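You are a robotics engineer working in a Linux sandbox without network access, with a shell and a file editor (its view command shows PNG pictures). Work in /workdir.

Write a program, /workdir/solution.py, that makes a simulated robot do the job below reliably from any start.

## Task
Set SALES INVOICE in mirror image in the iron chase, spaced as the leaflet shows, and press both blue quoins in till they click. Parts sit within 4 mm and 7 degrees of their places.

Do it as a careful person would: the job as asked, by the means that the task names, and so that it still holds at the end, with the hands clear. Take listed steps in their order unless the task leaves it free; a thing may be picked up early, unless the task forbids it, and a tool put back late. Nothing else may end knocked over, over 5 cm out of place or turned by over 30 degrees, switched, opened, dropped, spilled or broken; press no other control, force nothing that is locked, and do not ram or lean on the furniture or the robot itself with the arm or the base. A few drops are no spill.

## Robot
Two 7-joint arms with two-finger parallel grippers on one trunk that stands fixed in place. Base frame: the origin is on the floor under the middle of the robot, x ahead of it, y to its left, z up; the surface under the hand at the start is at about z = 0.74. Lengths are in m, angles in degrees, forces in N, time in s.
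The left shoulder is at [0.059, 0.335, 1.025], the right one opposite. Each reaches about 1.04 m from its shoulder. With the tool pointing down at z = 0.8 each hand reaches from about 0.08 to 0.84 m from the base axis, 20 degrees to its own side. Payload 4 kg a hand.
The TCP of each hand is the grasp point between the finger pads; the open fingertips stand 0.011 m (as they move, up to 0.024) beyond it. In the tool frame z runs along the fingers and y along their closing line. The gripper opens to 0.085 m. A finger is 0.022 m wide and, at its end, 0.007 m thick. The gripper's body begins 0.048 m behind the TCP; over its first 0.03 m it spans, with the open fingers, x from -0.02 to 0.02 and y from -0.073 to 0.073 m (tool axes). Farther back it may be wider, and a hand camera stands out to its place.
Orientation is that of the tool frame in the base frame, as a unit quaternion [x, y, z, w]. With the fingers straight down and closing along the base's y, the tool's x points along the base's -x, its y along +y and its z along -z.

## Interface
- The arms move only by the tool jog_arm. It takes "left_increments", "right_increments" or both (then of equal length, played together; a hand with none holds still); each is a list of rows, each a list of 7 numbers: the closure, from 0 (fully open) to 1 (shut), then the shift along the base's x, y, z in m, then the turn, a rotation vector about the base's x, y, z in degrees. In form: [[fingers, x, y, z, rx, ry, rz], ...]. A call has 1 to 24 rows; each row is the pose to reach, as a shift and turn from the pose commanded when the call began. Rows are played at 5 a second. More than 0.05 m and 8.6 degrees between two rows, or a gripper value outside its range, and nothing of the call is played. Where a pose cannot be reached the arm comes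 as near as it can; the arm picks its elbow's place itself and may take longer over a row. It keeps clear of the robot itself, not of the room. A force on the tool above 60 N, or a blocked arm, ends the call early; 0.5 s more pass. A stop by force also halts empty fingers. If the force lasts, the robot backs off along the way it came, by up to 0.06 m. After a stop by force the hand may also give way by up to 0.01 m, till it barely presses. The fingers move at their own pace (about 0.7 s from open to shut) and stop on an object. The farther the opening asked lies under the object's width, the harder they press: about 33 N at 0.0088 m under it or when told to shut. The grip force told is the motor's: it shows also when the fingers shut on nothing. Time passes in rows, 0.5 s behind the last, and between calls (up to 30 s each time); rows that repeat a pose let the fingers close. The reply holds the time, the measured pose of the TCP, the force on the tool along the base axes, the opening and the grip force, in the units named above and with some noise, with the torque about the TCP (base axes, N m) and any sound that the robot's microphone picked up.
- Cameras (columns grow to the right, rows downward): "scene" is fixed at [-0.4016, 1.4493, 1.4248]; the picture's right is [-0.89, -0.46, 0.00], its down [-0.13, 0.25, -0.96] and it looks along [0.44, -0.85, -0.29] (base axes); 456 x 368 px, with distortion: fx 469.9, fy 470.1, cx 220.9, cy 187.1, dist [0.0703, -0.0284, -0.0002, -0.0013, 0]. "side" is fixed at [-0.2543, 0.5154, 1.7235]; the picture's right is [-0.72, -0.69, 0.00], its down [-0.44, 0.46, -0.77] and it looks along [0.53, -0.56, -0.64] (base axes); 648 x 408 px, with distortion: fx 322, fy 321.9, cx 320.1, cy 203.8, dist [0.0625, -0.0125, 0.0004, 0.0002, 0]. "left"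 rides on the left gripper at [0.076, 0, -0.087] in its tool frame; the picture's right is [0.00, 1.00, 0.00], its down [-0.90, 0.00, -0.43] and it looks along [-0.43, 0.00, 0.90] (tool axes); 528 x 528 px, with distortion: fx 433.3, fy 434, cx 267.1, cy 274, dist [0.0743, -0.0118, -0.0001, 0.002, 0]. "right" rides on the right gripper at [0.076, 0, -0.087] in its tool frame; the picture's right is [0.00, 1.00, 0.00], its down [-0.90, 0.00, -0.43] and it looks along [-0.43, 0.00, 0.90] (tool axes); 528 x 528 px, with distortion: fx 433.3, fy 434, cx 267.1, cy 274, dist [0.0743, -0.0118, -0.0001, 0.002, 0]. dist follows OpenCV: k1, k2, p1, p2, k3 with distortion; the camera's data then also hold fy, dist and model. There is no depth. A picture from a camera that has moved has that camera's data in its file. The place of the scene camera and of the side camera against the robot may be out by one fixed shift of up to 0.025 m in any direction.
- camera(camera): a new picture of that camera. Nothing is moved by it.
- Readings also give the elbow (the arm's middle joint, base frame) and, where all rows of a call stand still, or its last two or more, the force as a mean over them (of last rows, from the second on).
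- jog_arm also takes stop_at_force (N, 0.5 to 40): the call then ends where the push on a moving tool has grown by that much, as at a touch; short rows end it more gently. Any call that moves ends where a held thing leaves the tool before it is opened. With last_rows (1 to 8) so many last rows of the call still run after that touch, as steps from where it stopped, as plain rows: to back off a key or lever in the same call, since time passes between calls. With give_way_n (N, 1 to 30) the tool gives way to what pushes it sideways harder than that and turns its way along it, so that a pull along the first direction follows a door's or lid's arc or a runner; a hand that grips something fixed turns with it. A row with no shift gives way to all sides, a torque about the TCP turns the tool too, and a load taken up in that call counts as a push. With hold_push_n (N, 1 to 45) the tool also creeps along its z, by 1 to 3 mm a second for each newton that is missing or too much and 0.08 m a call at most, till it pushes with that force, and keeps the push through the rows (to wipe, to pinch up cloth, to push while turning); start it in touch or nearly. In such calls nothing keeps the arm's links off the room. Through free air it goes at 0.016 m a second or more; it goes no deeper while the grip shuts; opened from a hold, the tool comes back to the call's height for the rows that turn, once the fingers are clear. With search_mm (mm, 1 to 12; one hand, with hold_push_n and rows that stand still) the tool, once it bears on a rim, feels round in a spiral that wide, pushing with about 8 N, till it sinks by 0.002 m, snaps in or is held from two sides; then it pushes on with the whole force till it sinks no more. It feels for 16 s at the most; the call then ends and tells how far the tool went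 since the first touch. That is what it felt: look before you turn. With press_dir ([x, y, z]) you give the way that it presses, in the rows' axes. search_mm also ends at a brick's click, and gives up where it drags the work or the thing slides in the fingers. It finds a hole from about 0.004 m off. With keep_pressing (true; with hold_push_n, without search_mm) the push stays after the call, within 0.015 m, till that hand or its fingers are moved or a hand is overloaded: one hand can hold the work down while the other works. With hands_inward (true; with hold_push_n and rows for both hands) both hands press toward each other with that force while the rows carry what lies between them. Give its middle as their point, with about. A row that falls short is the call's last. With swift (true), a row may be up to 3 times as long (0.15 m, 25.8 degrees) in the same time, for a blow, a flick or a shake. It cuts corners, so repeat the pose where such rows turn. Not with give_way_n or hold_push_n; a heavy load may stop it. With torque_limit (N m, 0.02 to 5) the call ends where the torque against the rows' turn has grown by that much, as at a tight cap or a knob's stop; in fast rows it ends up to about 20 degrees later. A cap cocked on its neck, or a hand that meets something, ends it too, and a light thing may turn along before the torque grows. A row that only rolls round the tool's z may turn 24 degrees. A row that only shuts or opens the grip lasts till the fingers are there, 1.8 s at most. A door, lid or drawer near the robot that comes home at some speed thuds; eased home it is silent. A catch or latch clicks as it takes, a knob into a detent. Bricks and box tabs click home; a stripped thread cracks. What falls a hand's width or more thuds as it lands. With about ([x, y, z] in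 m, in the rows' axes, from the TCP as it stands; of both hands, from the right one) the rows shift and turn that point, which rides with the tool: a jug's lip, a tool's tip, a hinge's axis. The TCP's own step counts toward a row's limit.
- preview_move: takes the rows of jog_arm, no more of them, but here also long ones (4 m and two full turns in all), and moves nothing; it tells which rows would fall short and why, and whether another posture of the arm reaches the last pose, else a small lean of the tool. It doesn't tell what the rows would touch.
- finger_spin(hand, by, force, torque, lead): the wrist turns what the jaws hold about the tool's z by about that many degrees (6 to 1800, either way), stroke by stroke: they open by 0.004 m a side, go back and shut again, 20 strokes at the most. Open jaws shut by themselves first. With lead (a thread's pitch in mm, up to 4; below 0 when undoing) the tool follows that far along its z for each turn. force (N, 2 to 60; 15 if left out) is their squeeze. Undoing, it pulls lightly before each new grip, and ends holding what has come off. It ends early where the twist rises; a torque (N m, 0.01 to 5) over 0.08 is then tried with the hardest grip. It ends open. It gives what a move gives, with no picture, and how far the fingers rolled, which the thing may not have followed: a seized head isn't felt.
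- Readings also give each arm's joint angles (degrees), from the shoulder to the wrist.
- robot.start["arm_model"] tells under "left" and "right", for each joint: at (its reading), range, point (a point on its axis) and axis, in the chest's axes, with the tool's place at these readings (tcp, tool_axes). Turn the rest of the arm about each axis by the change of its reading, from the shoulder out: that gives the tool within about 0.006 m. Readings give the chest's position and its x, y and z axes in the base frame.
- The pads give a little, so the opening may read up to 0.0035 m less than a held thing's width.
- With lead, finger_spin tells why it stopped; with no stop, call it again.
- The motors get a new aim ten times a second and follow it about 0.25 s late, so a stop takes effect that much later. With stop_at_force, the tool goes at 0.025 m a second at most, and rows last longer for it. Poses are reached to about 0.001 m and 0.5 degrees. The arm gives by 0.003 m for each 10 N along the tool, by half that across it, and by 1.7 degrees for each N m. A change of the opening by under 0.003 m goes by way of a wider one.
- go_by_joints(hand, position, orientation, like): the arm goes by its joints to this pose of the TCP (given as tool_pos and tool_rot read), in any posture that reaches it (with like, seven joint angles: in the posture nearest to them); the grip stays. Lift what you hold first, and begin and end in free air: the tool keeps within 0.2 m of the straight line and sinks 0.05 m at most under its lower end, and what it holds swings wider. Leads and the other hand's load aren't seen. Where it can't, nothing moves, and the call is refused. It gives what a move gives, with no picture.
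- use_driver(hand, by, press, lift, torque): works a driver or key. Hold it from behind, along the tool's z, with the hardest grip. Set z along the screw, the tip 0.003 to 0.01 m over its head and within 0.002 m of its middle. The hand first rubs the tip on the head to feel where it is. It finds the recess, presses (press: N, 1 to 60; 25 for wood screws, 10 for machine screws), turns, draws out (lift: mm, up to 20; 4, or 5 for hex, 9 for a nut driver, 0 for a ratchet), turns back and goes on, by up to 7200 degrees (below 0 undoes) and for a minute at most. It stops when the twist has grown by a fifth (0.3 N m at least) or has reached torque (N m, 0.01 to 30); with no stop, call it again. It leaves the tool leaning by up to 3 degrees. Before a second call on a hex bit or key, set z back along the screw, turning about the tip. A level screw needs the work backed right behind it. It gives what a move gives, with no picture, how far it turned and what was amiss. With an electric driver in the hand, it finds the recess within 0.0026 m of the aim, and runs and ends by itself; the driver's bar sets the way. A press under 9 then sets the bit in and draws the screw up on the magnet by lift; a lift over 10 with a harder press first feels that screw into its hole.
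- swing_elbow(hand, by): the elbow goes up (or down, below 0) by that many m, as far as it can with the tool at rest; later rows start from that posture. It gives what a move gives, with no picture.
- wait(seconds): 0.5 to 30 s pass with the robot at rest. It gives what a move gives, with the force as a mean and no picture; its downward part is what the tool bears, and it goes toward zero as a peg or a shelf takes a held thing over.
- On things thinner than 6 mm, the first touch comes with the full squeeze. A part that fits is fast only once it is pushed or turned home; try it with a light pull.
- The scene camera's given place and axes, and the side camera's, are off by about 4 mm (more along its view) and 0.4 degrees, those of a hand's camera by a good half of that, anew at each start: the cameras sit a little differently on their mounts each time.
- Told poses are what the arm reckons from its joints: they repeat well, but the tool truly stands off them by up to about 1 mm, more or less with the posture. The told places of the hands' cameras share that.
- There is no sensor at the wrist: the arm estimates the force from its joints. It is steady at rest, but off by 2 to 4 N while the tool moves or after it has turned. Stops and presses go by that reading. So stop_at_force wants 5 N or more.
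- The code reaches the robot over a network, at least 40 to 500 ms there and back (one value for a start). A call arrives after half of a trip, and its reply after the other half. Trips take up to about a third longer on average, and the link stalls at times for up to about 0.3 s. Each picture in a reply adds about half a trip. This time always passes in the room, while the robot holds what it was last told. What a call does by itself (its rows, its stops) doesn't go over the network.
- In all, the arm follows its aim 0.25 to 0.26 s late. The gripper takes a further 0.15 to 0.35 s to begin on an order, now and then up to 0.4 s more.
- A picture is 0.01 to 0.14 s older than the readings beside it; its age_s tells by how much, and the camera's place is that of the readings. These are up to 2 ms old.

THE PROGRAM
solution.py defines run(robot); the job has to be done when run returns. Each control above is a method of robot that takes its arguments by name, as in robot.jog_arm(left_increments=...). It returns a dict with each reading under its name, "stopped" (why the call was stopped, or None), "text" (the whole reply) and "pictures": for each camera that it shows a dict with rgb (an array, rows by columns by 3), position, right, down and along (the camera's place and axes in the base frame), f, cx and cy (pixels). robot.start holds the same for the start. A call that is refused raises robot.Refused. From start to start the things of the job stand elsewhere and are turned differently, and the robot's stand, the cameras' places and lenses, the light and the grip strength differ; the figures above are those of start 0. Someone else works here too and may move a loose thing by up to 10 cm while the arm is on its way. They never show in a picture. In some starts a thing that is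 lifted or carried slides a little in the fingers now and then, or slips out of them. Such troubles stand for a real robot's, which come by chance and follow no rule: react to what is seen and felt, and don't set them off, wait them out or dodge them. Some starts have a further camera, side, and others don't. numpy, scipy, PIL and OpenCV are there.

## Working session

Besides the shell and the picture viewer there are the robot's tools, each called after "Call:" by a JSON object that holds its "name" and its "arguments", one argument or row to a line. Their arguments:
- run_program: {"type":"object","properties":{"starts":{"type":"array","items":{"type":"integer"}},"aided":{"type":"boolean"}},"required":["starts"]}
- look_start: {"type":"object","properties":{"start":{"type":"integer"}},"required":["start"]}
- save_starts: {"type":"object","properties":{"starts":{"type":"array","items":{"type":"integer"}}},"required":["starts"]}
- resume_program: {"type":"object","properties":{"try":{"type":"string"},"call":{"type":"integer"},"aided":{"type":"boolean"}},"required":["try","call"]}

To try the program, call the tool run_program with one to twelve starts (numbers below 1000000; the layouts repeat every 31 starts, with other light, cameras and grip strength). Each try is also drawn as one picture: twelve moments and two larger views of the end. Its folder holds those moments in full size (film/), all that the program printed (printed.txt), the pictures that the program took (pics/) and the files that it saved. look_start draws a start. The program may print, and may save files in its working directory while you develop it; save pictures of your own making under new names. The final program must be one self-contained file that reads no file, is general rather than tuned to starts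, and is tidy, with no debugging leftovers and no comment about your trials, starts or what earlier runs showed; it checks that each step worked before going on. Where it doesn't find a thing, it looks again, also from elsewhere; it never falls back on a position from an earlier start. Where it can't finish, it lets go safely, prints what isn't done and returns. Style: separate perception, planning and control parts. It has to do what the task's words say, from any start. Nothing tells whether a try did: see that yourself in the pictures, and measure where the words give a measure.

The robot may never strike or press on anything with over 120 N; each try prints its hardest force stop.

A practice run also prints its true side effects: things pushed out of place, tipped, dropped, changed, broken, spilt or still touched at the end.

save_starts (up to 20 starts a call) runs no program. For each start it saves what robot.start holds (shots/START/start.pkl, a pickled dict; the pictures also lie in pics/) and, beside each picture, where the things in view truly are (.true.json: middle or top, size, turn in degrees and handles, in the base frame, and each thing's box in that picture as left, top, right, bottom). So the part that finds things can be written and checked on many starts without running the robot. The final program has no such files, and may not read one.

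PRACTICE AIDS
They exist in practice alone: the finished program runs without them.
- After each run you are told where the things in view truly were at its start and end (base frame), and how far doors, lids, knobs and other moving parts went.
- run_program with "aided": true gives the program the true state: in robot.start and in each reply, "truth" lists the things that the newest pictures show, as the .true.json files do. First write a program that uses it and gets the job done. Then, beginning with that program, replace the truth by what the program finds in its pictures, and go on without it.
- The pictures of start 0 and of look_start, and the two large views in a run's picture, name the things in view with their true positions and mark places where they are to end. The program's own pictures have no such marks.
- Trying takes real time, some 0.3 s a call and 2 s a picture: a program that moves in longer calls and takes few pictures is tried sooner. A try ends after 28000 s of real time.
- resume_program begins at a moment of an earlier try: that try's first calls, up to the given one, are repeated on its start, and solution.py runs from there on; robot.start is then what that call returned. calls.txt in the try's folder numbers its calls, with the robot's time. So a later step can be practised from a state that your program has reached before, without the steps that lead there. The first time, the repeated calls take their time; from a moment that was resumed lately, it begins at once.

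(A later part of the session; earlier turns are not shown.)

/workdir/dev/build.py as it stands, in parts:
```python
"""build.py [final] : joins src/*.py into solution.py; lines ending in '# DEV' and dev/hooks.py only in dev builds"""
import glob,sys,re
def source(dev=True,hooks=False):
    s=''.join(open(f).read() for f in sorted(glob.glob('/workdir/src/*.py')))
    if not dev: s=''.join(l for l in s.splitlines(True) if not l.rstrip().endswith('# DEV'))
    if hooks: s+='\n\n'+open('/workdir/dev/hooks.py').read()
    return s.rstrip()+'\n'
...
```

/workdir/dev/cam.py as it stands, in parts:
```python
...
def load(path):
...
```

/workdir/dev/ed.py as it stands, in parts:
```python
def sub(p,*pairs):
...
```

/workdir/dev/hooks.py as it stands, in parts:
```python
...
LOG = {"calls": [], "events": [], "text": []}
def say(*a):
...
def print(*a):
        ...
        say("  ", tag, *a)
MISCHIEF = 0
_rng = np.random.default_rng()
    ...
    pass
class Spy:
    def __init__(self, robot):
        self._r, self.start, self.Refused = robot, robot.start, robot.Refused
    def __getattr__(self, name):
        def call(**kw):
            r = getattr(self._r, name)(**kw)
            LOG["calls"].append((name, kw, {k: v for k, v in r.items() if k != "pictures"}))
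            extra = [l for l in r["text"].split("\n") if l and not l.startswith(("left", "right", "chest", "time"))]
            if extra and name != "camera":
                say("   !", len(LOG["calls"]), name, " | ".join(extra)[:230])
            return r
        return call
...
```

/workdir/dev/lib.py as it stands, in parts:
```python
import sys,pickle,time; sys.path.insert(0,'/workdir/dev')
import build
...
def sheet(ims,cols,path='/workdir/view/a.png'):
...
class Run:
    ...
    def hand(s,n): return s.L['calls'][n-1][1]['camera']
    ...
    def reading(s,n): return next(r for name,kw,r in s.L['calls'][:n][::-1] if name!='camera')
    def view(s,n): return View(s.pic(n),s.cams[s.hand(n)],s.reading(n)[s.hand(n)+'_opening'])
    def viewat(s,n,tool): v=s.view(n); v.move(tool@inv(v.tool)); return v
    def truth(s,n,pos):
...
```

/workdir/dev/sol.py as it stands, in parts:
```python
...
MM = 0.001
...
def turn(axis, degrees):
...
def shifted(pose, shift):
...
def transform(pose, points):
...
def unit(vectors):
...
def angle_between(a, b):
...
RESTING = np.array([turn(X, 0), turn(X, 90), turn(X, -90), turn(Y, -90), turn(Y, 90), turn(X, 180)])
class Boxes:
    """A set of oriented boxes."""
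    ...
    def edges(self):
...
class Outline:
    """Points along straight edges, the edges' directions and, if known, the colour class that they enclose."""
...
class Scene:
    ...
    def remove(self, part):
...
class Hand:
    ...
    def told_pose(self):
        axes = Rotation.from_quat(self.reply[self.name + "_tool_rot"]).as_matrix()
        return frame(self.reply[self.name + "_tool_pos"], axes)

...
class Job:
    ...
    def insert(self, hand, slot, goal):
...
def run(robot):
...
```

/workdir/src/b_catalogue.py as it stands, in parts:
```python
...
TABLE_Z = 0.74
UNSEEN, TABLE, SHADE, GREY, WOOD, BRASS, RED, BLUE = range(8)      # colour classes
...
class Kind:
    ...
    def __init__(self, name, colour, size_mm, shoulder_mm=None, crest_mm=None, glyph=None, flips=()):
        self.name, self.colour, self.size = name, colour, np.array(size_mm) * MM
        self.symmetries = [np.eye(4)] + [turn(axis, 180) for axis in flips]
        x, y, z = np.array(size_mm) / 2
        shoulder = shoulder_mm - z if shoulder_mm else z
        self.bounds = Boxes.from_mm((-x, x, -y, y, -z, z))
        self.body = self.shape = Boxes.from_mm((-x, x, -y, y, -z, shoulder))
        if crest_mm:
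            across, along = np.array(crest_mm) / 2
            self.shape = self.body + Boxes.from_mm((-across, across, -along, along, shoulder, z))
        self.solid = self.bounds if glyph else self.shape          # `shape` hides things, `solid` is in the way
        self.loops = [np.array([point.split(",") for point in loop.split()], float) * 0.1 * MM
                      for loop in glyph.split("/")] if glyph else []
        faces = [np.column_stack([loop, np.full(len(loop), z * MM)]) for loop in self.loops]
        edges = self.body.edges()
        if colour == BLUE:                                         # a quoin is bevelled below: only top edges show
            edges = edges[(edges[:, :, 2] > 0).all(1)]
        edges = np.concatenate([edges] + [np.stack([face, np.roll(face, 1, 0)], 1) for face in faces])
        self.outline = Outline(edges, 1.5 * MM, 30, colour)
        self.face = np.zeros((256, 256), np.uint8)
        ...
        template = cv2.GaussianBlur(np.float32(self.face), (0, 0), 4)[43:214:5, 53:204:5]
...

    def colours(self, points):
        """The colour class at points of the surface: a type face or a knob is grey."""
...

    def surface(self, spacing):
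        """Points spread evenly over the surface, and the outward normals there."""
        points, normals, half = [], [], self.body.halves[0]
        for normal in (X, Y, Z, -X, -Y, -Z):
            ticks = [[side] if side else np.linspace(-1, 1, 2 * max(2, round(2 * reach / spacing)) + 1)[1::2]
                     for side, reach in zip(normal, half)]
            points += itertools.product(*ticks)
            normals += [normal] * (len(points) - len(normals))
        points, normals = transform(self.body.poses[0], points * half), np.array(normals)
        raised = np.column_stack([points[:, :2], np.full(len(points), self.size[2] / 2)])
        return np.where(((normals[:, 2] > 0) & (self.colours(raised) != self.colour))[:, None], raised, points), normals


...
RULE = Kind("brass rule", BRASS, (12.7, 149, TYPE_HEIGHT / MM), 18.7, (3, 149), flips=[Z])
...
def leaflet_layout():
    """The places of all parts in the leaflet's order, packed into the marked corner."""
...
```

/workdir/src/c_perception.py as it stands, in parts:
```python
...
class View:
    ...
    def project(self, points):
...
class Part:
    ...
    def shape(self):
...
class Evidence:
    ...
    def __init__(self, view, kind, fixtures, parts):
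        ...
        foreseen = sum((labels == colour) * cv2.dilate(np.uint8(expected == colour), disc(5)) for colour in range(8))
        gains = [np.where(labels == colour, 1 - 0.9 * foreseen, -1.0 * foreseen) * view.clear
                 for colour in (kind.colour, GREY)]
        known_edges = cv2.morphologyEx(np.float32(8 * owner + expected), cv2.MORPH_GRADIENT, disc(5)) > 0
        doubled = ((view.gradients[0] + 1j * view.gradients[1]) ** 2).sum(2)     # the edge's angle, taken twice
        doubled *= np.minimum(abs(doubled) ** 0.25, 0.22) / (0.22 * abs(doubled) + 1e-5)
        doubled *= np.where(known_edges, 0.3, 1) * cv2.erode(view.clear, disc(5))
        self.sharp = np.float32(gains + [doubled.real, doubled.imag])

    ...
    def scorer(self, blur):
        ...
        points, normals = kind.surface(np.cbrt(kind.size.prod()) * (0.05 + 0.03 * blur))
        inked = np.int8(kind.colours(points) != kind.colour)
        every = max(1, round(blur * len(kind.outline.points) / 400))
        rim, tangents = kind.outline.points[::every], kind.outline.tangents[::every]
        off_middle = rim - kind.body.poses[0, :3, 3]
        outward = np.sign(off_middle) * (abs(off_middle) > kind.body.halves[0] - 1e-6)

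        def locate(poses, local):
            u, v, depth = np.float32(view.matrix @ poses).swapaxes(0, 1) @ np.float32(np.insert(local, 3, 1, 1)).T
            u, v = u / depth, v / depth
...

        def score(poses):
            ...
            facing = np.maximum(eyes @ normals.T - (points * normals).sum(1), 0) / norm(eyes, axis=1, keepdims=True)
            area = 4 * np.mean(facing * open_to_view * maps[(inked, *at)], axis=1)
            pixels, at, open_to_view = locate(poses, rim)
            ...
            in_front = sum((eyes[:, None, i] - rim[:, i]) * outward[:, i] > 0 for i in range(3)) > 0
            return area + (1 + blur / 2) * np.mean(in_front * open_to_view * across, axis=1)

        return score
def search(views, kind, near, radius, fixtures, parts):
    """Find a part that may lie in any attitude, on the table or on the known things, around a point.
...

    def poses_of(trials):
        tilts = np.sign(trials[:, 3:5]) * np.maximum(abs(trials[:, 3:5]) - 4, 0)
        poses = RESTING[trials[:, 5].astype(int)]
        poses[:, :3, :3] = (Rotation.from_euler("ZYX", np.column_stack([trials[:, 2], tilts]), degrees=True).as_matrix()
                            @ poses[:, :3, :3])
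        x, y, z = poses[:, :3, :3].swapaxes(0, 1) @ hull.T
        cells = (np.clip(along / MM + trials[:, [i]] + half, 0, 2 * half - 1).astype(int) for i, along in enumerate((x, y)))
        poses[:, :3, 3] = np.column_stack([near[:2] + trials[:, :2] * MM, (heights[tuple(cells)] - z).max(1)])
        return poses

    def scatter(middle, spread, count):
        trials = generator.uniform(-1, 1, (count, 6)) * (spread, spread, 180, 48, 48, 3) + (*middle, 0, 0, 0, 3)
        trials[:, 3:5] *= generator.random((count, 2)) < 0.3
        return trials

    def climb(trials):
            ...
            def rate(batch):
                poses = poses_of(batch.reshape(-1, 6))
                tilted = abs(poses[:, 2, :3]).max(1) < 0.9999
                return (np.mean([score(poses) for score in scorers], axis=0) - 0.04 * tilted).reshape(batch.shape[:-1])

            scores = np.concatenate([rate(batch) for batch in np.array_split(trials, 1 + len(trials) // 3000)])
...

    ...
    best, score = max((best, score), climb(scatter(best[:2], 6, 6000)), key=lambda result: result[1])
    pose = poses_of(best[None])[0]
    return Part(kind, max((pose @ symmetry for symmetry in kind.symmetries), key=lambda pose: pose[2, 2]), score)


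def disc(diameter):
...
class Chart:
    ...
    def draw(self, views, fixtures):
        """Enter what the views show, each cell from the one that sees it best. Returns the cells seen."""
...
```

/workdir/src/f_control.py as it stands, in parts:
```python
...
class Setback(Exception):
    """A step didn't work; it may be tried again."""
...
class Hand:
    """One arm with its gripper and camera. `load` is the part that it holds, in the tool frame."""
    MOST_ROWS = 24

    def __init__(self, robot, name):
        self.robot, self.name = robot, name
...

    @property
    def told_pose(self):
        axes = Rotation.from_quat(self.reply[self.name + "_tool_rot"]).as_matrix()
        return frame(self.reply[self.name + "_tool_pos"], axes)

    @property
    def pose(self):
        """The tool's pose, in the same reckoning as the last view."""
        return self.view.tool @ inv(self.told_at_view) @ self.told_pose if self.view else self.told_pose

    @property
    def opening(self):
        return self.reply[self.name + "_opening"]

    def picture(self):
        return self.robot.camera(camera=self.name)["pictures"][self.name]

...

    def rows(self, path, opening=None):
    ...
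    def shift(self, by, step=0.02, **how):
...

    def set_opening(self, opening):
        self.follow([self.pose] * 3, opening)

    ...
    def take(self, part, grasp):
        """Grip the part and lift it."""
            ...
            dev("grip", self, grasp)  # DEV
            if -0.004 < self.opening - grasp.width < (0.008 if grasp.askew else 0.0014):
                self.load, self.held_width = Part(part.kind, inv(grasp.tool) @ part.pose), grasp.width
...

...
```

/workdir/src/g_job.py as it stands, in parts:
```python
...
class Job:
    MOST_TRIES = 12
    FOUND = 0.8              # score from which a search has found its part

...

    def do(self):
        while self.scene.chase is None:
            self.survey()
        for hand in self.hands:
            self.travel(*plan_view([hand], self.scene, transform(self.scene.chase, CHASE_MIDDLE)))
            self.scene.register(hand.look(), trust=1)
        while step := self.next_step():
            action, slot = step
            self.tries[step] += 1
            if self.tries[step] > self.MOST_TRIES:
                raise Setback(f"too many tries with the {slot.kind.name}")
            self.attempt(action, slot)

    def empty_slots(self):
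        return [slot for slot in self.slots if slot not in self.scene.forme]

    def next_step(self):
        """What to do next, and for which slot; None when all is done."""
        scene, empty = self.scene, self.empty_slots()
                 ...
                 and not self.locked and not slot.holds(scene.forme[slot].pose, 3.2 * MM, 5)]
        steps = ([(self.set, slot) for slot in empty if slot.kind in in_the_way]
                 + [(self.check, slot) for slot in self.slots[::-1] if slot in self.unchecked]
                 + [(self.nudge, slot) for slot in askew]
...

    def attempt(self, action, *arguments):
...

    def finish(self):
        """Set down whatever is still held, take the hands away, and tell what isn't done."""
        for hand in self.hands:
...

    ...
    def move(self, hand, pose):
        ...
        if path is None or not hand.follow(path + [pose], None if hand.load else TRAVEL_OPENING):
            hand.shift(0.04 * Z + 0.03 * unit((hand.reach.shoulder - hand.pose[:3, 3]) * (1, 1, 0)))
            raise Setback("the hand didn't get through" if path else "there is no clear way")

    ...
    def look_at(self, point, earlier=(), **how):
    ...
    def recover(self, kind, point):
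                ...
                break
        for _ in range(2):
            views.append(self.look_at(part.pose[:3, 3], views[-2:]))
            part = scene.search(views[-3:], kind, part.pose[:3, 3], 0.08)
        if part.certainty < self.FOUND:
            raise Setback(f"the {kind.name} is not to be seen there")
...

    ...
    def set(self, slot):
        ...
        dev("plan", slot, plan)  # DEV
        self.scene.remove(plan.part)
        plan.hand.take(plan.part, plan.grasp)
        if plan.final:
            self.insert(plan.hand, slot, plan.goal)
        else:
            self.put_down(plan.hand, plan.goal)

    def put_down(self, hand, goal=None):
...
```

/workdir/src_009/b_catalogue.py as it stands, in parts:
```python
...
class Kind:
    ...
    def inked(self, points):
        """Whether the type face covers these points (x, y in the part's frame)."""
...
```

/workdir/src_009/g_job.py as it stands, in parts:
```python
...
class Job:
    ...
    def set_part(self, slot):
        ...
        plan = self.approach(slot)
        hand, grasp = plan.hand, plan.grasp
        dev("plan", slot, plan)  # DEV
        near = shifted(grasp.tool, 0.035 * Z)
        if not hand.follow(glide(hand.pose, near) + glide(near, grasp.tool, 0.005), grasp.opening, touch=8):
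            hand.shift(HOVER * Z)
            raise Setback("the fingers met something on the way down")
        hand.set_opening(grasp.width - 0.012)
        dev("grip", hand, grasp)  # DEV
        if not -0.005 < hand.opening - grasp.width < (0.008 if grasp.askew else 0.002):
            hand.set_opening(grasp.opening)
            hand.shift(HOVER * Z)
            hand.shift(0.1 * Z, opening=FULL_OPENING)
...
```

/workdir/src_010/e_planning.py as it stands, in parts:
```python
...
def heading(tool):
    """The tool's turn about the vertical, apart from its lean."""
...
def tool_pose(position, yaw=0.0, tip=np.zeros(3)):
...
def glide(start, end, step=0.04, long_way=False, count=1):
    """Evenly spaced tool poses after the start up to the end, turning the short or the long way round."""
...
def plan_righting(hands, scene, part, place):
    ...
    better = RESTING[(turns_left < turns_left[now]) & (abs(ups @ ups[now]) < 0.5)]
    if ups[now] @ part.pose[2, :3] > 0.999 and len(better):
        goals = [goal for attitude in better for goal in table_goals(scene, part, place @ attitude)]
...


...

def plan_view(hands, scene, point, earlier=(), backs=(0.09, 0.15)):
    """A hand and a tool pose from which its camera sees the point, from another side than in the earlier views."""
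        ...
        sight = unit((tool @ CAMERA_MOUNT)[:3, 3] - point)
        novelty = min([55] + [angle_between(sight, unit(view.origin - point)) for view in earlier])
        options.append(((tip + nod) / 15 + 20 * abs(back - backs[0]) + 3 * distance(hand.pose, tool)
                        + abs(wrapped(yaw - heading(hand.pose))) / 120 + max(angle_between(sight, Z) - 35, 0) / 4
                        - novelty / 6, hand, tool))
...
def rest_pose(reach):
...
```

View /workdir/view/a.png

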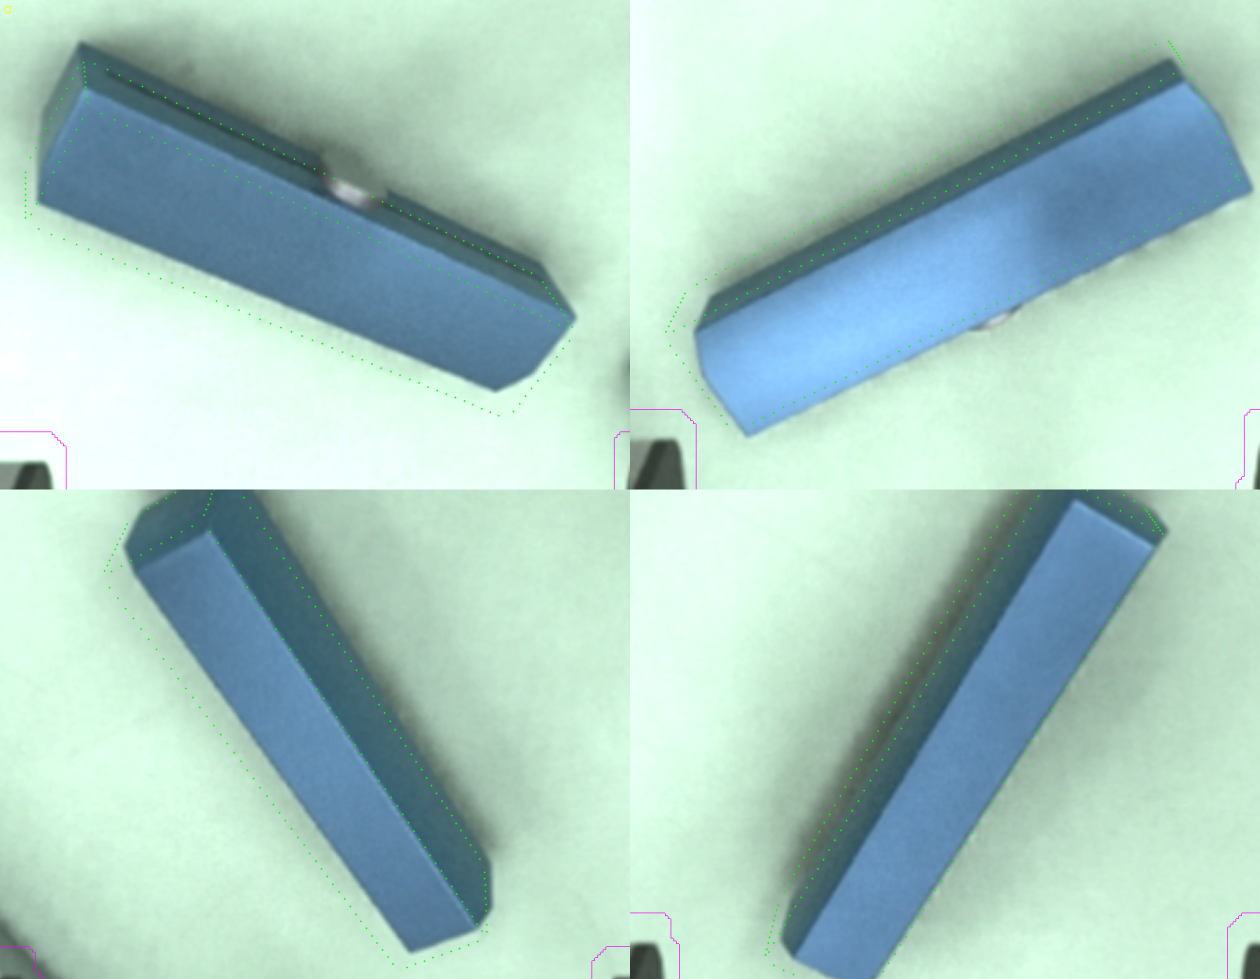

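```bash
cd /workdir && cat > /tmp/e1.py <<'EOF'
import sys; sys.path.insert(0,'/workdir/dev')
from ed import sub
sub('src/b_catalogue.py',
(('        if colour == BLUE:   ','        edges = np.concatenate([edges] +'),'''        if colour == BLUE:                                         # a quoin is bevelled toward its foot
            edges[..., :2] -= 2.5 * MM * np.sign(edges[..., :2]) * (edges[..., 2:] < 0)
'''),
(('    def surface(self, spacing):','        raised = np.column_stack'),'''    def surface(self, spacing):
        """Points spread evenly over the surface, and the outward normals there."""
        points, normals = [], []
        for (pose, half), normal in itertools.product(zip(self.shape.poses, self.shape.halves), (X, Y, Z, -X, -Y, -Z)):
            ticks = [[side] if side else np.linspace(-1, 1, 2 * max(1, round(2 * reach / spacing)) + 1)[1::2]
                     for side, reach in zip(normal, half)]
            points += list(transform(pose, list(itertools.product(*ticks)) * half))
            normals += [normal] * (len(points) - len(normals))
        points, normals = np.array(points), np.array(normals)
        outside = (normals[:, 2] >= 0) | (points[:, 2] < 0)
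        points, normals = points[outside], normals[outside]
'''))
sub('src/c_perception.py',
(('        gains = [np.where(labels == colour','        known_edges'),'''        gains = [np.where(labels == colour, 1 - 0.9 * foreseen, -1.0 * against) * view.clear
                 for colour, against in ((kind.colour, foreseen), (GREY, labels == kind.colour))]
'''),
(('        inked = np.int8(','        def locate'),'''        inked = np.int8(kind.colours(points) != kind.colour)
        weights = np.where(inked, max(1, 0.08 / (inked.mean() + 1e-9)), 1)           # a small knob tells much
        every = max(1, round(blur * len(kind.outline.points) / 400))
        rim, tangents = kind.outline.points[::every], kind.outline.tangents[::every]
        off_middle = rim - kind.body.poses[0, :3, 3]
        outward = np.sign(off_middle) * (abs(off_middle) > kind.body.halves[0] - 1e-6)

'''),
('np.mean(facing * open_to_view * maps','np.mean(weights * facing * open_to_view * maps'),
('''            return area + (1 + blur / 2) * np.mean(in_front * open_to_view * across, axis=1)
''','''            return area + np.mean(in_front * open_to_view * ((1.4 + 0.7 * blur) * across - 0.6 * maps[4][at]), axis=1)
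'''),
('[doubled.real, doubled.imag])','[doubled.real, doubled.imag, telling])'),
('''        doubled *= np.where(known_edges, 0.3, 1) * cv2.erode(view.clear, disc(5))
''','''        telling = np.where(known_edges, 0.3, 1) * cv2.erode(view.clear, disc(5))
        doubled *= telling
'''),
(('    def poses_of(trials):','    def scatter'),'''    def poses_of(trials):
        """The trials' poses, and how far each would still have to sink on its least supported side."""
        tilts = np.sign(trials[:, 3:5]) * np.maximum(abs(trials[:, 3:5]) - 4, 0)
        turns = Rotation.from_euler("ZYX", np.column_stack([trials[:, 2], tilts]), degrees=True).as_matrix()
        poses = RESTING[trials[:, 5].astype(int)]
        poses[:, :3, :3] = turns @ poses[:, :3, :3]
        x, y, z = np.float32(poses[:, :3, :3].swapaxes(0, 1) @ hull.T)
        cells = np.clip(np.array([x, y]) / MM + trials.T[:2, :, None] + half, 0, 2 * half - 1).astype(int)
        lifts = heights[tuple(cells)] - z
        poses[:, :3, 3] = np.column_stack([near[:2] + trials[:, :2] * MM, lifts.max(1)])
        sides = [np.where(sign * side > -MM, lifts, 0).max(1) for side in (x, y, x + y, x - y) for sign in (1, -1)]
        return poses, lifts.max(1) - np.min(sides, axis=0)

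'''),
('''                poses = poses_of(batch.reshape(-1, 6))
                tilted = abs(poses[:, 2, :3]).max(1) < 0.9999
                return (np.mean([score(poses) for score in scorers], axis=0) - 0.04 * tilted).reshape(batch.shape[:-1])
''','''                poses, slack = poses_of(batch.reshape(-1, 6))
                doubt = 0.04 * (abs(poses[:, 2, :3]).max(1) < 0.9999) + np.clip(slack / MM - 1 - blur, 0, 8) / 16
                return (np.mean([score(poses) for score in scorers], axis=0) - doubt).reshape(batch.shape[:-1])
'''),
('pose = poses_of(best[None])[0]','pose = poses_of(best[None])[0][0]'))
EOF
python /tmp/e1.py && cat > dev/t11.py <<'EOF'
"""replay logged searches: t11.py run[:n,n..] ... (last argument may be m<k>: least number of views)"""
from lib import *
K={s.kind.name:s.kind for s in leaflet_layout()}; ims=[]; args=sys.argv[1:]; least=int(args.pop()[1:]) if args[-1][0]=='m' else 1
for arg in args:
    name,_,ns=arg.partition(':'); r=Run(name)
    for e in r.L['events']:
        if e[0]!='search' or ns and str(e[1]) not in ns.split(',') or len(e[2])<least: continue
        _,n,vs,kn,near,radius,fx,parts,old,cert=e
        cams=[k for k,c in enumerate(r.L['calls'][:n],1) if c[0]=='camera'][-8:]
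        views=[r.viewat(min(cams,key=lambda m:norm(r.reading(m)[r.hand(m)+'_tool_pos']-t[:3,3])+1e-3*norm(Rotation.from_quat(r.reading(m)[r.hand(m)+'_tool_rot']).as_matrix()-t[:3,:3])*50-1e-6*m),t) for m,t in vs]; t=time.time()
        p=search(views,K[kn],near,radius,Boxes(*fx),[Part(K[a],b) for a,b in parts]); T=r.truth(n,p.pose[:3,3])
        print(name,n,kn[-8:],len(vs),f'{time.time()-t:.1f}s',(p.pose[:3,3]/MM).round(1),p.pose[2,:3].round(2),round(p.certainty,2),T and (T['name'][:8],((p.pose[:3,3]-T['centre'])/MM).round(1).tolist(),T.get('tilt')))
        k=p.kind
        for v in views[-2:]:
            im=draw(v,[(Outline(k.shape.edges(),2*MM) if k is RULE else k.outline,p.pose,k.shape,(0,255,0))]); h=int(np.clip(k.size[1]*2600,130,400)); u,w=np.clip(v.project(p.pose[:3,3]).astype(int)*2,h,1056-h)
            im=cv2.resize(im[w-h:w+h,u-h:u+h],(280,280),interpolation=cv2.INTER_AREA); cv2.putText(im,f'{name[4:]} {n} {p.certainty:.2f}',(4,14),0,0.5,(0,255,255)); ims.append(im)
sheet(ims[:24],min(6,len(ims)))
EOF
cd dev; python t11.py 011_start4:311,313,316,342,344,347,356,368 011_start3:37,42 010_start12 010_start1 010_start0 011_start5
```

```text
011_start4 311 ng quoin 1 3.2s [ 485.9 -156.3  750.2] [ 0.99 -0.   -0.12] 1.49 None
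011_start4 313 ng quoin 2 4.0s [ 484.9 -154.1  749. ] [1. 0. 0.] 1.12 None
011_start4 316 ng quoin 3 4.9s [ 484.6 -154.3  749. ] [-1.  0.  0.] 1.18 None
011_start4 342 ng quoin 1 2.7s [460.7   1.6 751.6] [-0.04  0.   -1.  ] 1.15 None
011_start4 344 ng quoin 2 3.5s [461.    1.1 751.6] [ 0.04  0.   -1.  ] 1.05 None
011_start4 347 ng quoin 3 5.5s [460.1   1.4 751.5] [-0.03  0.   -1.  ] 0.97 None
011_start4 356 ng quoin 3 5.3s [460.6   1.4 751.6] [ 0.04  0.   -1.  ] 0.95 None
011_start4 368 ng quoin 3 5.6s [460.4   1.3 751.5] [-0.03  0.   -1.  ] 0.96 None
011_start3 37 ng stick 1 3.7s [ 720.  -506.9  752.5] [-0.73 -0.    0.69] 1.45 ('long spa', [-4.0, 6.1, 3.5], 0)
011_start3 42 ng stick 3 8.3s [ 723.5 -512.4  749.3] [ 0. -0.  1.] 1.31 ('long spa', [-0.5, 0.6, 0.3], 0)
010_start12 404 de stick 1 4.1s [ 706.  -152.9  770.3] [-0.87 -0.11  0.47] 1.94 None
010_start12 407 de stick 2 5.2s [ 705.9 -152.1  770.8] [ 0.36 -0.1   0.93] 1.76 None
010_start12 409 de stick 3 7.8s [ 706.4 -150.9  770.7] [-0.48  0.1   0.87] 1.62 None
010_start1 171 ass rule 1 3.5s [433.5 -82.2 752.5] [0.   0.01 1.  ] 1.68 None
010_start1 173 ass rule 2 5.2s [434.3 -83.3 752.7] [ 0.   -0.01  1.  ] 1.76 None
010_start1 176 ass rule 3 6.2s [434.7 -83.7 751.7] [-0.01 -0.    1.  ] 1.64 None
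010_start0 254 letter C 1 2.8s [626.1 -19.8 763.6] [0. 0. 1.] 1.0 ('letter c', [-2.9, 0.2, -0.4], 0)
010_start0 257 letter C 2 4.1s [626.2 -19.8 763.6] [0. 0. 1.] 1.17 ('letter c', [-2.8, 0.2, -0.4], 0)
010_start0 259 letter C 3 5.9s [625.9 -19.6 763.6] [0. 0. 1.] 1.23 ('letter c', [-3.1, 0.4, -0.4], 0)
```

View /workdir/view/a.png

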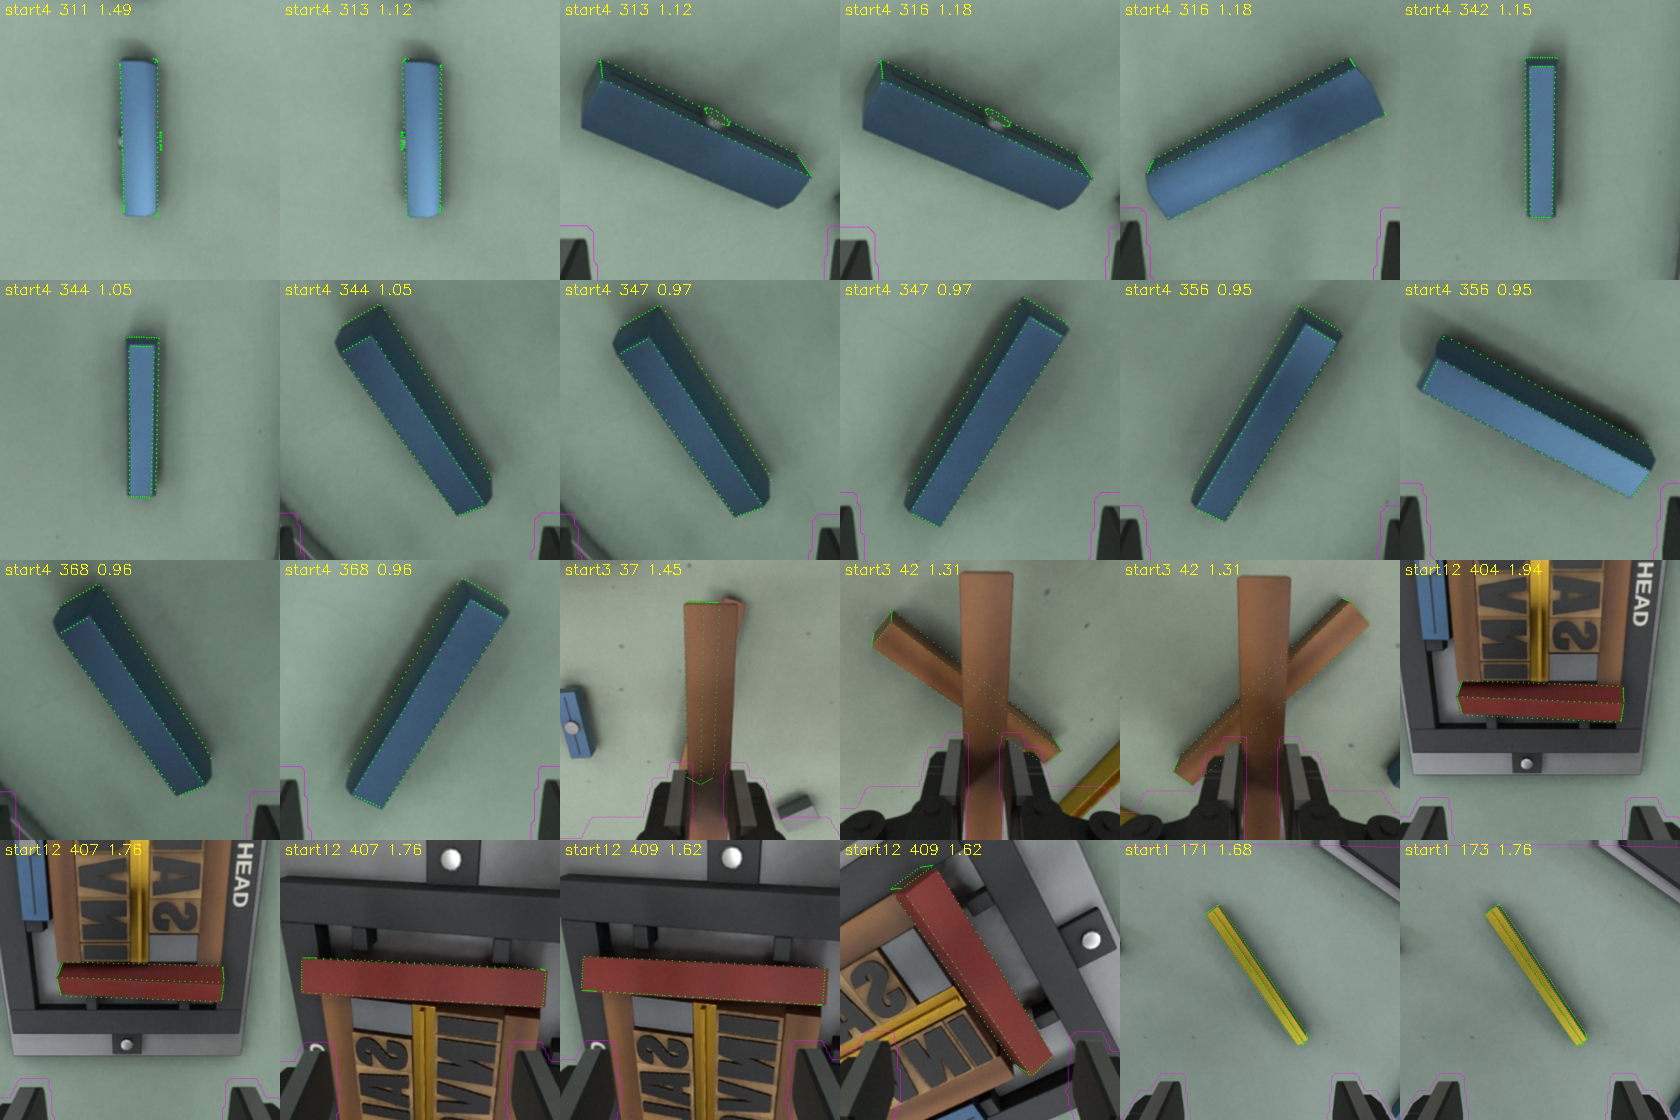

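```bash
cd /workdir && cat > /tmp/e1.py <<'EOF'
import sys; sys.path.insert(0,'/workdir/dev')
from ed import sub
sub('src/e_planning.py',
('part.pose[2, :3] > 0.999 and','part.pose[2, :3] > 0.996 and'),
('def plan_view(hands, scene, point, earlier=(), backs=(0.09, 0.15)):','def plan_view(hands, scene, point, earlier=(), backs=(0.09, 0.15), slants=(0, 35)):'),
('''        novelty = min([55] +''','''        slant = angle_between(sight, Z)
        novelty = min([75] +'''),
('''max(angle_between(sight, Z) - 35, 0) / 4''','''abs(slant - np.clip(slant, *slants)) / 4'''))
sub('src/f_control.py',
('''    MOST_ROWS = 24
''','''    MOST_ROWS = 24
    EASY_POSTURE = (-40, 29, -25, 95, 15, 60, 98)
'''),
('''    def set_opening(self, opening):''','''    @property
    def twisted(self):
        return abs(np.subtract(self.reply[self.name + "_joint angles"], self.EASY_POSTURE)).max() > 100

    def untwist(self):
        """Go, high above the table, into a posture in which all joints are far from their limits."""
        pose = shifted(rest_pose(self.reach), 0.1 * Z)
        try:
            self.reply = self.robot.go_by_joints(
                hand=self.name, position=pose[:3, 3].tolist(), like=list(self.EASY_POSTURE),
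                orientation=Rotation.from_matrix(pose[:3, :3]).as_quat().tolist())
        except self.robot.Refused as refusal:
            print("The arm keeps its posture:", refusal)

    def set_opening(self, opening):'''),
('''            if -0.004 < self.opening - grasp.width < (0.008 if grasp.askew else 0.0014):''',
 '''            if -0.005 < self.opening - grasp.width < (0.008 if grasp.askew else 0.0028 if part.kind.plain else 0.0014):'''))
sub('src/b_catalogue.py',
('''        x, y, z = np.array(size_mm) / 2
''','''        self.plain = X in flips                                    # nothing but its width tells its top from its side
        x, y, z = np.array(size_mm) / 2
'''))
sub('src/g_job.py',
('FOUND = 0.8 ','FOUND = 0.7 '),
('''        while self.scene.chase is None:
''','''        for hand in self.hands:
            if hand.twisted:
                hand.untwist()
        while self.scene.chase is None:
'''),
(('            action, slot = step','    def empty_slots'),'''            self.tries[step] += 1
            if self.tries[step] > self.MOST_TRIES:
                raise Setback("one step has failed too often")
            self.attempt(*step)

'''),
('"""What to do next, and for which slot; None when all is done."""','"""What to do next, and for which slot or hand; None when all is done."""'),
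('''        steps = ([(self.set, slot) for slot in empty if slot.kind in in_the_way]
''','''        steps = ([(self.put_down, hand) for hand in self.hands if hand.load]
                 + [(self.set, slot) for slot in empty if slot.kind in in_the_way]
'''),
(('''            for hand in self.hands:
                if hand.load and action''','''
    def finish'''),''),
('''            hand.shift(0.04 * Z + 0.03 * unit((hand.reach.shoulder - hand.pose[:3, 3]) * (1, 1, 0)))
''','''            back = 0.05 * unit((hand.reach.shoulder - hand.pose[:3, 3]) * (1, 1, 0))
            if hand.shift(back + (TABLE_Z + 0.24 - hand.pose[2, 3]) * Z):
                hand.untwist()
'''),
('''        for _ in range(2):
            views.append(self.look_at(part.pose[:3, 3], views[-2:]))
            part = scene.search(views[-3:], kind, part.pose[:3, 3], 0.08)
''','''        views = views[-1:]
        for radius in (0.08, 0.05, 0.03):
            views.append(self.look_at(part.pose[:3, 3], views[1:], slants=(35, 45)))
            part = scene.search(views, kind, part.pose[:3, 3], radius)
'''),
('''        self.scene.remove(plan.part)
        plan.hand.take(plan.part, plan.grasp)
        if plan.final:
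            self.insert(plan.hand, slot, plan.goal)
        else:
            self.put_down(plan.hand, plan.goal)
''','''        hand, grasp = plan.hand, plan.grasp
        self.scene.remove(plan.part)
        hand.take(plan.part, grasp)
        if slot.kind.plain and not grasp.askew and abs(hand.opening - grasp.width) > 1.3 * MM:
            hand.load.pose = hand.load.pose @ turn(Y, 90)
            raise Setback(f"the {slot.kind.name} lay on another side than it seemed")
        if plan.final:
            self.insert(hand, slot, plan.goal)
        else:
            self.put_down(hand, plan.goal)
'''))
sub('dev/hooks.py',
(('MISCHIEF = 0','class Spy'),'''MISCHIEF = __MISCHIEF__
_rng = np.random.default_rng()
def _mischief(hand, stretch):
    """Fault injection for testing the recovery code: let go of the load in mid-carry."""
    if not hand.load or norm((stretch[-1] - hand.pose)[:2, 3]) < 0.1 or _rng.random() > MISCHIEF or LOG.setdefault("drops", 0) >= 5:
        return
    LOG["drops"] += 1
    path = stretch[:_rng.integers(3, len(stretch) + 1)]
    hand.reply = hand.robot.jog_arm(**hand.rows(path))
    here = hand.pose
    tip = _rng.choice([0, 50]) * (here[0, 3] < 0.62)
    closure = hand.closure
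    if tip:
        axis = unit(np.array([*_rng.normal(size=2), 0]))
        hand.reply = hand.robot.jog_arm(**hand.rows(glide(here, tool_pose(here[:3, 3] + 0.02 * Z, heading(here), tip * axis))[:24]))
    hand.reply = hand.robot.jog_arm(**hand.rows([hand.pose] * 3, hand.opening + 0.01))
    hand.closure = closure
    say("MISCHIEF", len(LOG["calls"]), hand.load.kind.name, tip, (here[:3, 3] / MM).round())
    stretch[:] = (glide(hand.pose, here) + [here] * 3)[:24]
'''))
sub('dev/build.py',("open('/workdir/dev/hooks.py').read()","open('/workdir/dev/hooks.py').read().replace('__MISCHIEF__',next((a for a in sys.argv[1:] if a[0]=='0'),'0'))"))
EOF
python /tmp/e1.py && python dev/build.py 0.2
```

```text
1799 lines
```

Call:
{"name": "run_program", "arguments": {
  "starts": [3,8,6,7],
  "aided": true
}}

```text
start 3: the program crashed; ended at 0 s after 0 calls; force stops 0; side effects: none; picture: runs/012_start3/film.png
truly, at the start (base frame, m): letter s block middle [0.503, -0.013, 0.752], turned 121.0 degrees; letter a block middle [0.547, 0.041, 0.752], turned 61.0 degrees; letter l block middle [0.531, 0.276, 0.752], turned -162.0 degrees; letter e block middle [0.753, 0.206, 0.752], turned -14.0 degrees; letter s block middle [0.568, 0.157, 0.752], turned 25.0 degrees; letter i block middle [0.669, 0.357, 0.752], turned -23.0 degrees; letter n block middle [0.644, 0.015, 0.752], turned -68.0 degrees; letter v block middle [0.823, -0.195, 0.752], turned 158.0 degrees; letter o block middle [0.631, 0.082, 0.752], turned -117.0 degrees; letter i block middle [0.475, 0.247, 0.752], turned -171.0 degrees; letter c block middle [0.762, 0.089, 0.752], turned 137.0 degrees; letter e block middle [0.492, 0.091, 0.752], turned -149.0 degrees; lead spacer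 middle [0.603, -0.603, 0.749], turned -149.0 degrees; lead spacer middle [0.522, -0.133, 0.749], turned 97.0 degrees; long spacing stick middle [0.491, -0.257, 0.749], turned 52.0 degrees; long spacing stick middle [0.724, -0.513, 0.749], turned -14.0 degrees
truly, at the end (base frame, m): letter s block middle [0.503, -0.013, 0.752], turned 121.0 degrees; letter a block middle [0.547, 0.041, 0.752], turned 61.0 degrees; letter l block middle [0.531, 0.276, 0.752], turned -162.0 degrees; letter e block middle [0.753, 0.206, 0.752], turned -14.0 degrees; letter s block middle [0.568, 0.157, 0.752], turned 25.0 degrees; letter i block middle [0.669, 0.357, 0.752], turned -23.0 degrees; letter n block middle [0.644, 0.015, 0.752], turned -68.0 degrees; letter v block middle [0.823, -0.195, 0.752], turned 158.0 degrees; letter o block middle [0.631, 0.082, 0.752], turned -117.0 degrees; letter i block middle [0.475, 0.247, 0.752], turned -171.0 degrees; letter c block middle [0.762, 0.089, 0.752], turned 137.0 degrees; letter e block middle [0.492, 0.091, 0.752], turned -149.0 degrees; lead spacer middle [0.603, -0.603, 0.749], turned -149.0 degrees; lead spacer middle [0.522, -0.133, 0.749], turned 97.0 degrees; long spacing stick middle [0.491, -0.257, 0.749], turned 52.0 degrees; long spacing stick middle [0.724, -0.513, 0.749], turned -14.0 degrees
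Traceback (most recent call last):
  File "solution.py", line 275, in <module>
    LETTERS = {name: Kind("letter " + name, WOOD, (width, 34, TYPE_HEIGHT / MM), 21.0, glyph=GLYPHS[name],
                     ~~~~^^^^^^^^^^^^^^^^^^^^^^^^^^^^^^^^^^^^^^^^^^^^^^^^^^^^^^^^^^^^^^^^^^^^^^^^^^^^^^^^^
  File "solution.py", line 233, in __init__
    self.plain = X in flips                                    # nothing but its width tells its top from its side
                 ^^^^^^^^^^
ValueError: The truth value of an array with more than one element is ambiguous. Use a.any() or a.all()

start 8: the program crashed; ended at 0 s after 0 calls; force stops 0; side effects: none; picture: runs/012_start8/film.png
truly, at the start (base frame, m): letter s block middle [0.693, 0.44, 0.752], turned -176.0 degrees; letter a block middle [0.631, 0.324, 0.752], turned 79.0 degrees; letter l block middle [0.664, 0.27, 0.752], turned 10.0 degrees; letter e block middle [0.709, 0.203, 0.752], turned -13.0 degrees; letter s block middle [0.425, 0.446, 0.752], turned 20.0 degrees; letter i block middle [0.408, 0.079, 0.752], turned -8.0 degrees; letter n block middle [0.746, 0.328, 0.752], turned 53.0 degrees; letter v block middle [0.492, 0.323, 0.752], turned 122.0 degrees; letter o block middle [0.686, 0.388, 0.752], turned -111.0 degrees; letter i block middle [0.771, 0.127, 0.752], turned -38.0 degrees; letter c block middle [0.652, 0.191, 0.752], turned 48.0 degrees; letter e block middle [0.788, 0.072, 0.752], turned 107.0 degrees; lead spacer middle [0.717, -0.268, 0.749], turned -171.0 degrees; lead spacer middle [0.421, -0.13, 0.749], turned 145.0 degrees; long spacing stick middle [0.782, -0.099, 0.749], turned -80.0 degrees; long spacing stick middle [0.63, -0.333, 0.749], turned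 -114.0 degrees
truly, at the end (base frame, m): letter s block middle [0.693, 0.44, 0.752], turned -176.0 degrees; letter a block middle [0.631, 0.324, 0.752], turned 79.0 degrees; letter l block middle [0.664, 0.27, 0.752], turned 10.0 degrees; letter e block middle [0.709, 0.203, 0.752], turned -13.0 degrees; letter s block middle [0.425, 0.446, 0.752], turned 20.0 degrees; letter i block middle [0.408, 0.079, 0.752], turned -8.0 degrees; letter n block middle [0.746, 0.328, 0.752], turned 53.0 degrees; letter v block middle [0.492, 0.323, 0.752], turned 122.0 degrees; letter o block middle [0.686, 0.388, 0.752], turned -111.0 degrees; letter i block middle [0.771, 0.127, 0.752], turned -38.0 degrees; letter c block middle [0.652, 0.191, 0.752], turned 48.0 degrees; letter e block middle [0.788, 0.072, 0.752], turned 107.0 degrees; lead spacer middle [0.717, -0.268, 0.749], turned -171.0 degrees; lead spacer middle [0.421, -0.13, 0.749], turned 145.0 degrees; long spacing stick middle [0.782, -0.099, 0.749], turned -80.0 degrees; long spacing stick middle [0.63, -0.333, 0.749], turned -114.0 degrees
Traceback (most recent call last):
  File "solution.py", line 275, in <module>
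    LETTERS = {name: Kind("letter " + name, WOOD, (width, 34, TYPE_HEIGHT / MM), 21.0, glyph=GLYPHS[name],
                     ~~~~^^^^^^^^^^^^^^^^^^^^^^^^^^^^^^^^^^^^^^^^^^^^^^^^^^^^^^^^^^^^^^^^^^^^^^^^^^^^^^^^^
  File "solution.py", line 233, in __init__
    self.plain = X in flips                                    # nothing but its width tells its top from its side
                 ^^^^^^^^^^
ValueError: The truth value of an array with more than one element is ambiguous. Use a.any() or a.all()

start 6: the program crashed; ended at 0 s after 0 calls; force stops 0; side effects: none; picture: runs/012_start6/film.png
truly, at the start (base frame, m): letter s block middle [0.425, 0.332, 0.752], turned -170.0 degrees; letter a block middle [0.719, 0.154, 0.752], turned -54.0 degrees; letter l block middle [0.416, 0.119, 0.752], turned -137.0 degrees; letter e block middle [0.781, 0.146, 0.752], turned 16.0 degrees; letter s block middle [0.56, 0.151, 0.752], turned -122.0 degrees; letter i block middle [0.477, 0.397, 0.752], turned -124.0 degrees; letter n block middle [0.472, -0.06, 0.752], turned -37.0 degrees; letter v block middle [0.784, 0.055, 0.752], turned -132.0 degrees; letter o block middle [0.665, 0.32, 0.752], turned 22.0 degrees; letter i block middle [0.82, 0.404, 0.752], turned 23.0 degrees; letter c block middle [0.395, 0.045, 0.752], turned -95.0 degrees; letter e block middle [0.653, 0.08, 0.752], turned -58.0 degrees; lead spacer middle [0.52, -0.286, 0.749], turned 62.0 degrees; lead spacer middle [0.512, -0.001, 0.749], turned -113.0 degrees; long spacing stick middle [0.431, -0.195, 0.749], turned -56.0 degrees; long spacing stick middle [0.494, -0.528, 0.749], turned -71.0 degrees
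truly, at the end (base frame, m): letter s block middle [0.425, 0.332, 0.752], turned -170.0 degrees; letter a block middle [0.719, 0.154, 0.752], turned -54.0 degrees; letter l block middle [0.416, 0.119, 0.752], turned -137.0 degrees; letter e block middle [0.781, 0.146, 0.752], turned 16.0 degrees; letter s block middle [0.56, 0.151, 0.752], turned -122.0 degrees; letter i block middle [0.477, 0.397, 0.752], turned -124.0 degrees; letter n block middle [0.472, -0.06, 0.752], turned -37.0 degrees; letter v block middle [0.784, 0.055, 0.752], turned -132.0 degrees; letter o block middle [0.665, 0.32, 0.752], turned 22.0 degrees; letter i block middle [0.82, 0.404, 0.752], turned 23.0 degrees; letter c block middle [0.395, 0.045, 0.752], turned -95.0 degrees; letter e block middle [0.653, 0.08, 0.752], turned -58.0 degrees; lead spacer middle [0.52, -0.286, 0.749], turned 62.0 degrees; lead spacer middle [0.512, -0.001, 0.749], turned -113.0 degrees; long spacing stick middle [0.431, -0.195, 0.749], turned -56.0 degrees; long spacing stick middle [0.494, -0.528, 0.749], turned -71.0 degrees
Traceback (most recent call last):
  File "solution.py", line 275, in <module>
    LETTERS = {name: Kind("letter " + name, WOOD, (width, 34, TYPE_HEIGHT / MM), 21.0, glyph=GLYPHS[name],
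                     ~~~~^^^^^^^^^^^^^^^^^^^^^^^^^^^^^^^^^^^^^^^^^^^^^^^^^^^^^^^^^^^^^^^^^^^^^^^^^^^^^^^^^
  File "solution.py", line 233, in __init__
    self.plain = X in flips                                    # nothing but its width tells its top from its side
                 ^^^^^^^^^^
ValueError: The truth value of an array with more than one element is ambiguous. Use a.any() or a.all()

start 7: the program crashed; ended at 0 s after 0 calls; force stops 0; side effects: none; picture: runs/012_start7/film.png
truly, at the start (base frame, m): letter s block middle [0.634, 0.189, 0.752], turned -109.0 degrees; letter a block middle [0.776, 0.237, 0.752], turned 113.0 degrees; letter l block middle [0.478, 0.292, 0.752], turned 89.0 degrees; letter e block middle [0.468, -0.223, 0.752], turned -119.0 degrees; letter s block middle [0.477, 0.176, 0.752], turned 128.0 degrees; letter i block middle [0.773, 0.092, 0.752], turned -163.0 degrees; letter n block middle [0.435, 0.117, 0.752], turned -65.0 degrees; letter v block middle [0.569, 0.274, 0.752], turned -104.0 degrees; letter o block middle [0.875, 0.273, 0.752], turned -114.0 degrees; letter i block middle [0.536, 0.4, 0.752], turned 78.0 degrees; letter c block middle [0.724, 0.106, 0.752], turned 42.0 degrees; letter e block middle [0.523, 0.096, 0.752], turned 67.0 degrees; lead spacer middle [0.453, -0.306, 0.749], turned 18.0 degrees; lead spacer middle [0.522, -0.254, 0.749], turned -37.0 degrees; long spacing stick middle [0.379, -0.405, 0.749], turned 127.0 degrees; long spacing stick middle [0.649, -0.367, 0.749], turned -102.0 degrees
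truly, at the end (base frame, m): letter s block middle [0.634, 0.189, 0.752], turned -109.0 degrees; letter a block middle [0.776, 0.237, 0.752], turned 113.0 degrees; letter l block middle [0.478, 0.292, 0.752], turned 89.0 degrees; letter e block middle [0.468, -0.223, 0.752], turned -119.0 degrees; letter s block middle [0.477, 0.176, 0.752], turned 128.0 degrees; letter i block middle [0.773, 0.092, 0.752], turned -163.0 degrees; letter n block middle [0.435, 0.117, 0.752], turned -65.0 degrees; letter v block middle [0.569, 0.274, 0.752], turned -104.0 degrees; letter o block middle [0.875, 0.273, 0.752], turned -114.0 degrees; letter i block middle [0.536, 0.4, 0.752], turned 78.0 degrees; letter c block middle [0.724, 0.106, 0.752], turned 42.0 degrees; letter e block middle [0.523, 0.096, 0.752], turned 67.0 degrees; lead spacer middle [0.453, -0.306, 0.749], turned 18.0 degrees; lead spacer middle [0.522, -0.254, 0.749], turned -37.0 degrees; long spacing stick middle [0.379, -0.405, 0.749], turned 127.0 degrees; long spacing stick middle [0.649, -0.367, 0.749], turned -102.0 degrees
Traceback (most recent call last):
  File "solution.py", line 275, in <module>
    LETTERS = {name: Kind("letter " + name, WOOD, (width, 34, TYPE_HEIGHT / MM), 21.0, glyph=GLYPHS[name],
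                     ~~~~^^^^^^^^^^^^^^^^^^^^^^^^^^^^^^^^^^^^^^^^^^^^^^^^^^^^^^^^^^^^^^^^^^^^^^^^^^^^^^^^^
  File "solution.py", line 233, in __init__
    self.plain = X in flips                                    # nothing but its width tells its top from its side
                 ^^^^^^^^^^
ValueError: The truth value of an array with more than one element is ambiguous. Use a.any() or a.all()
```

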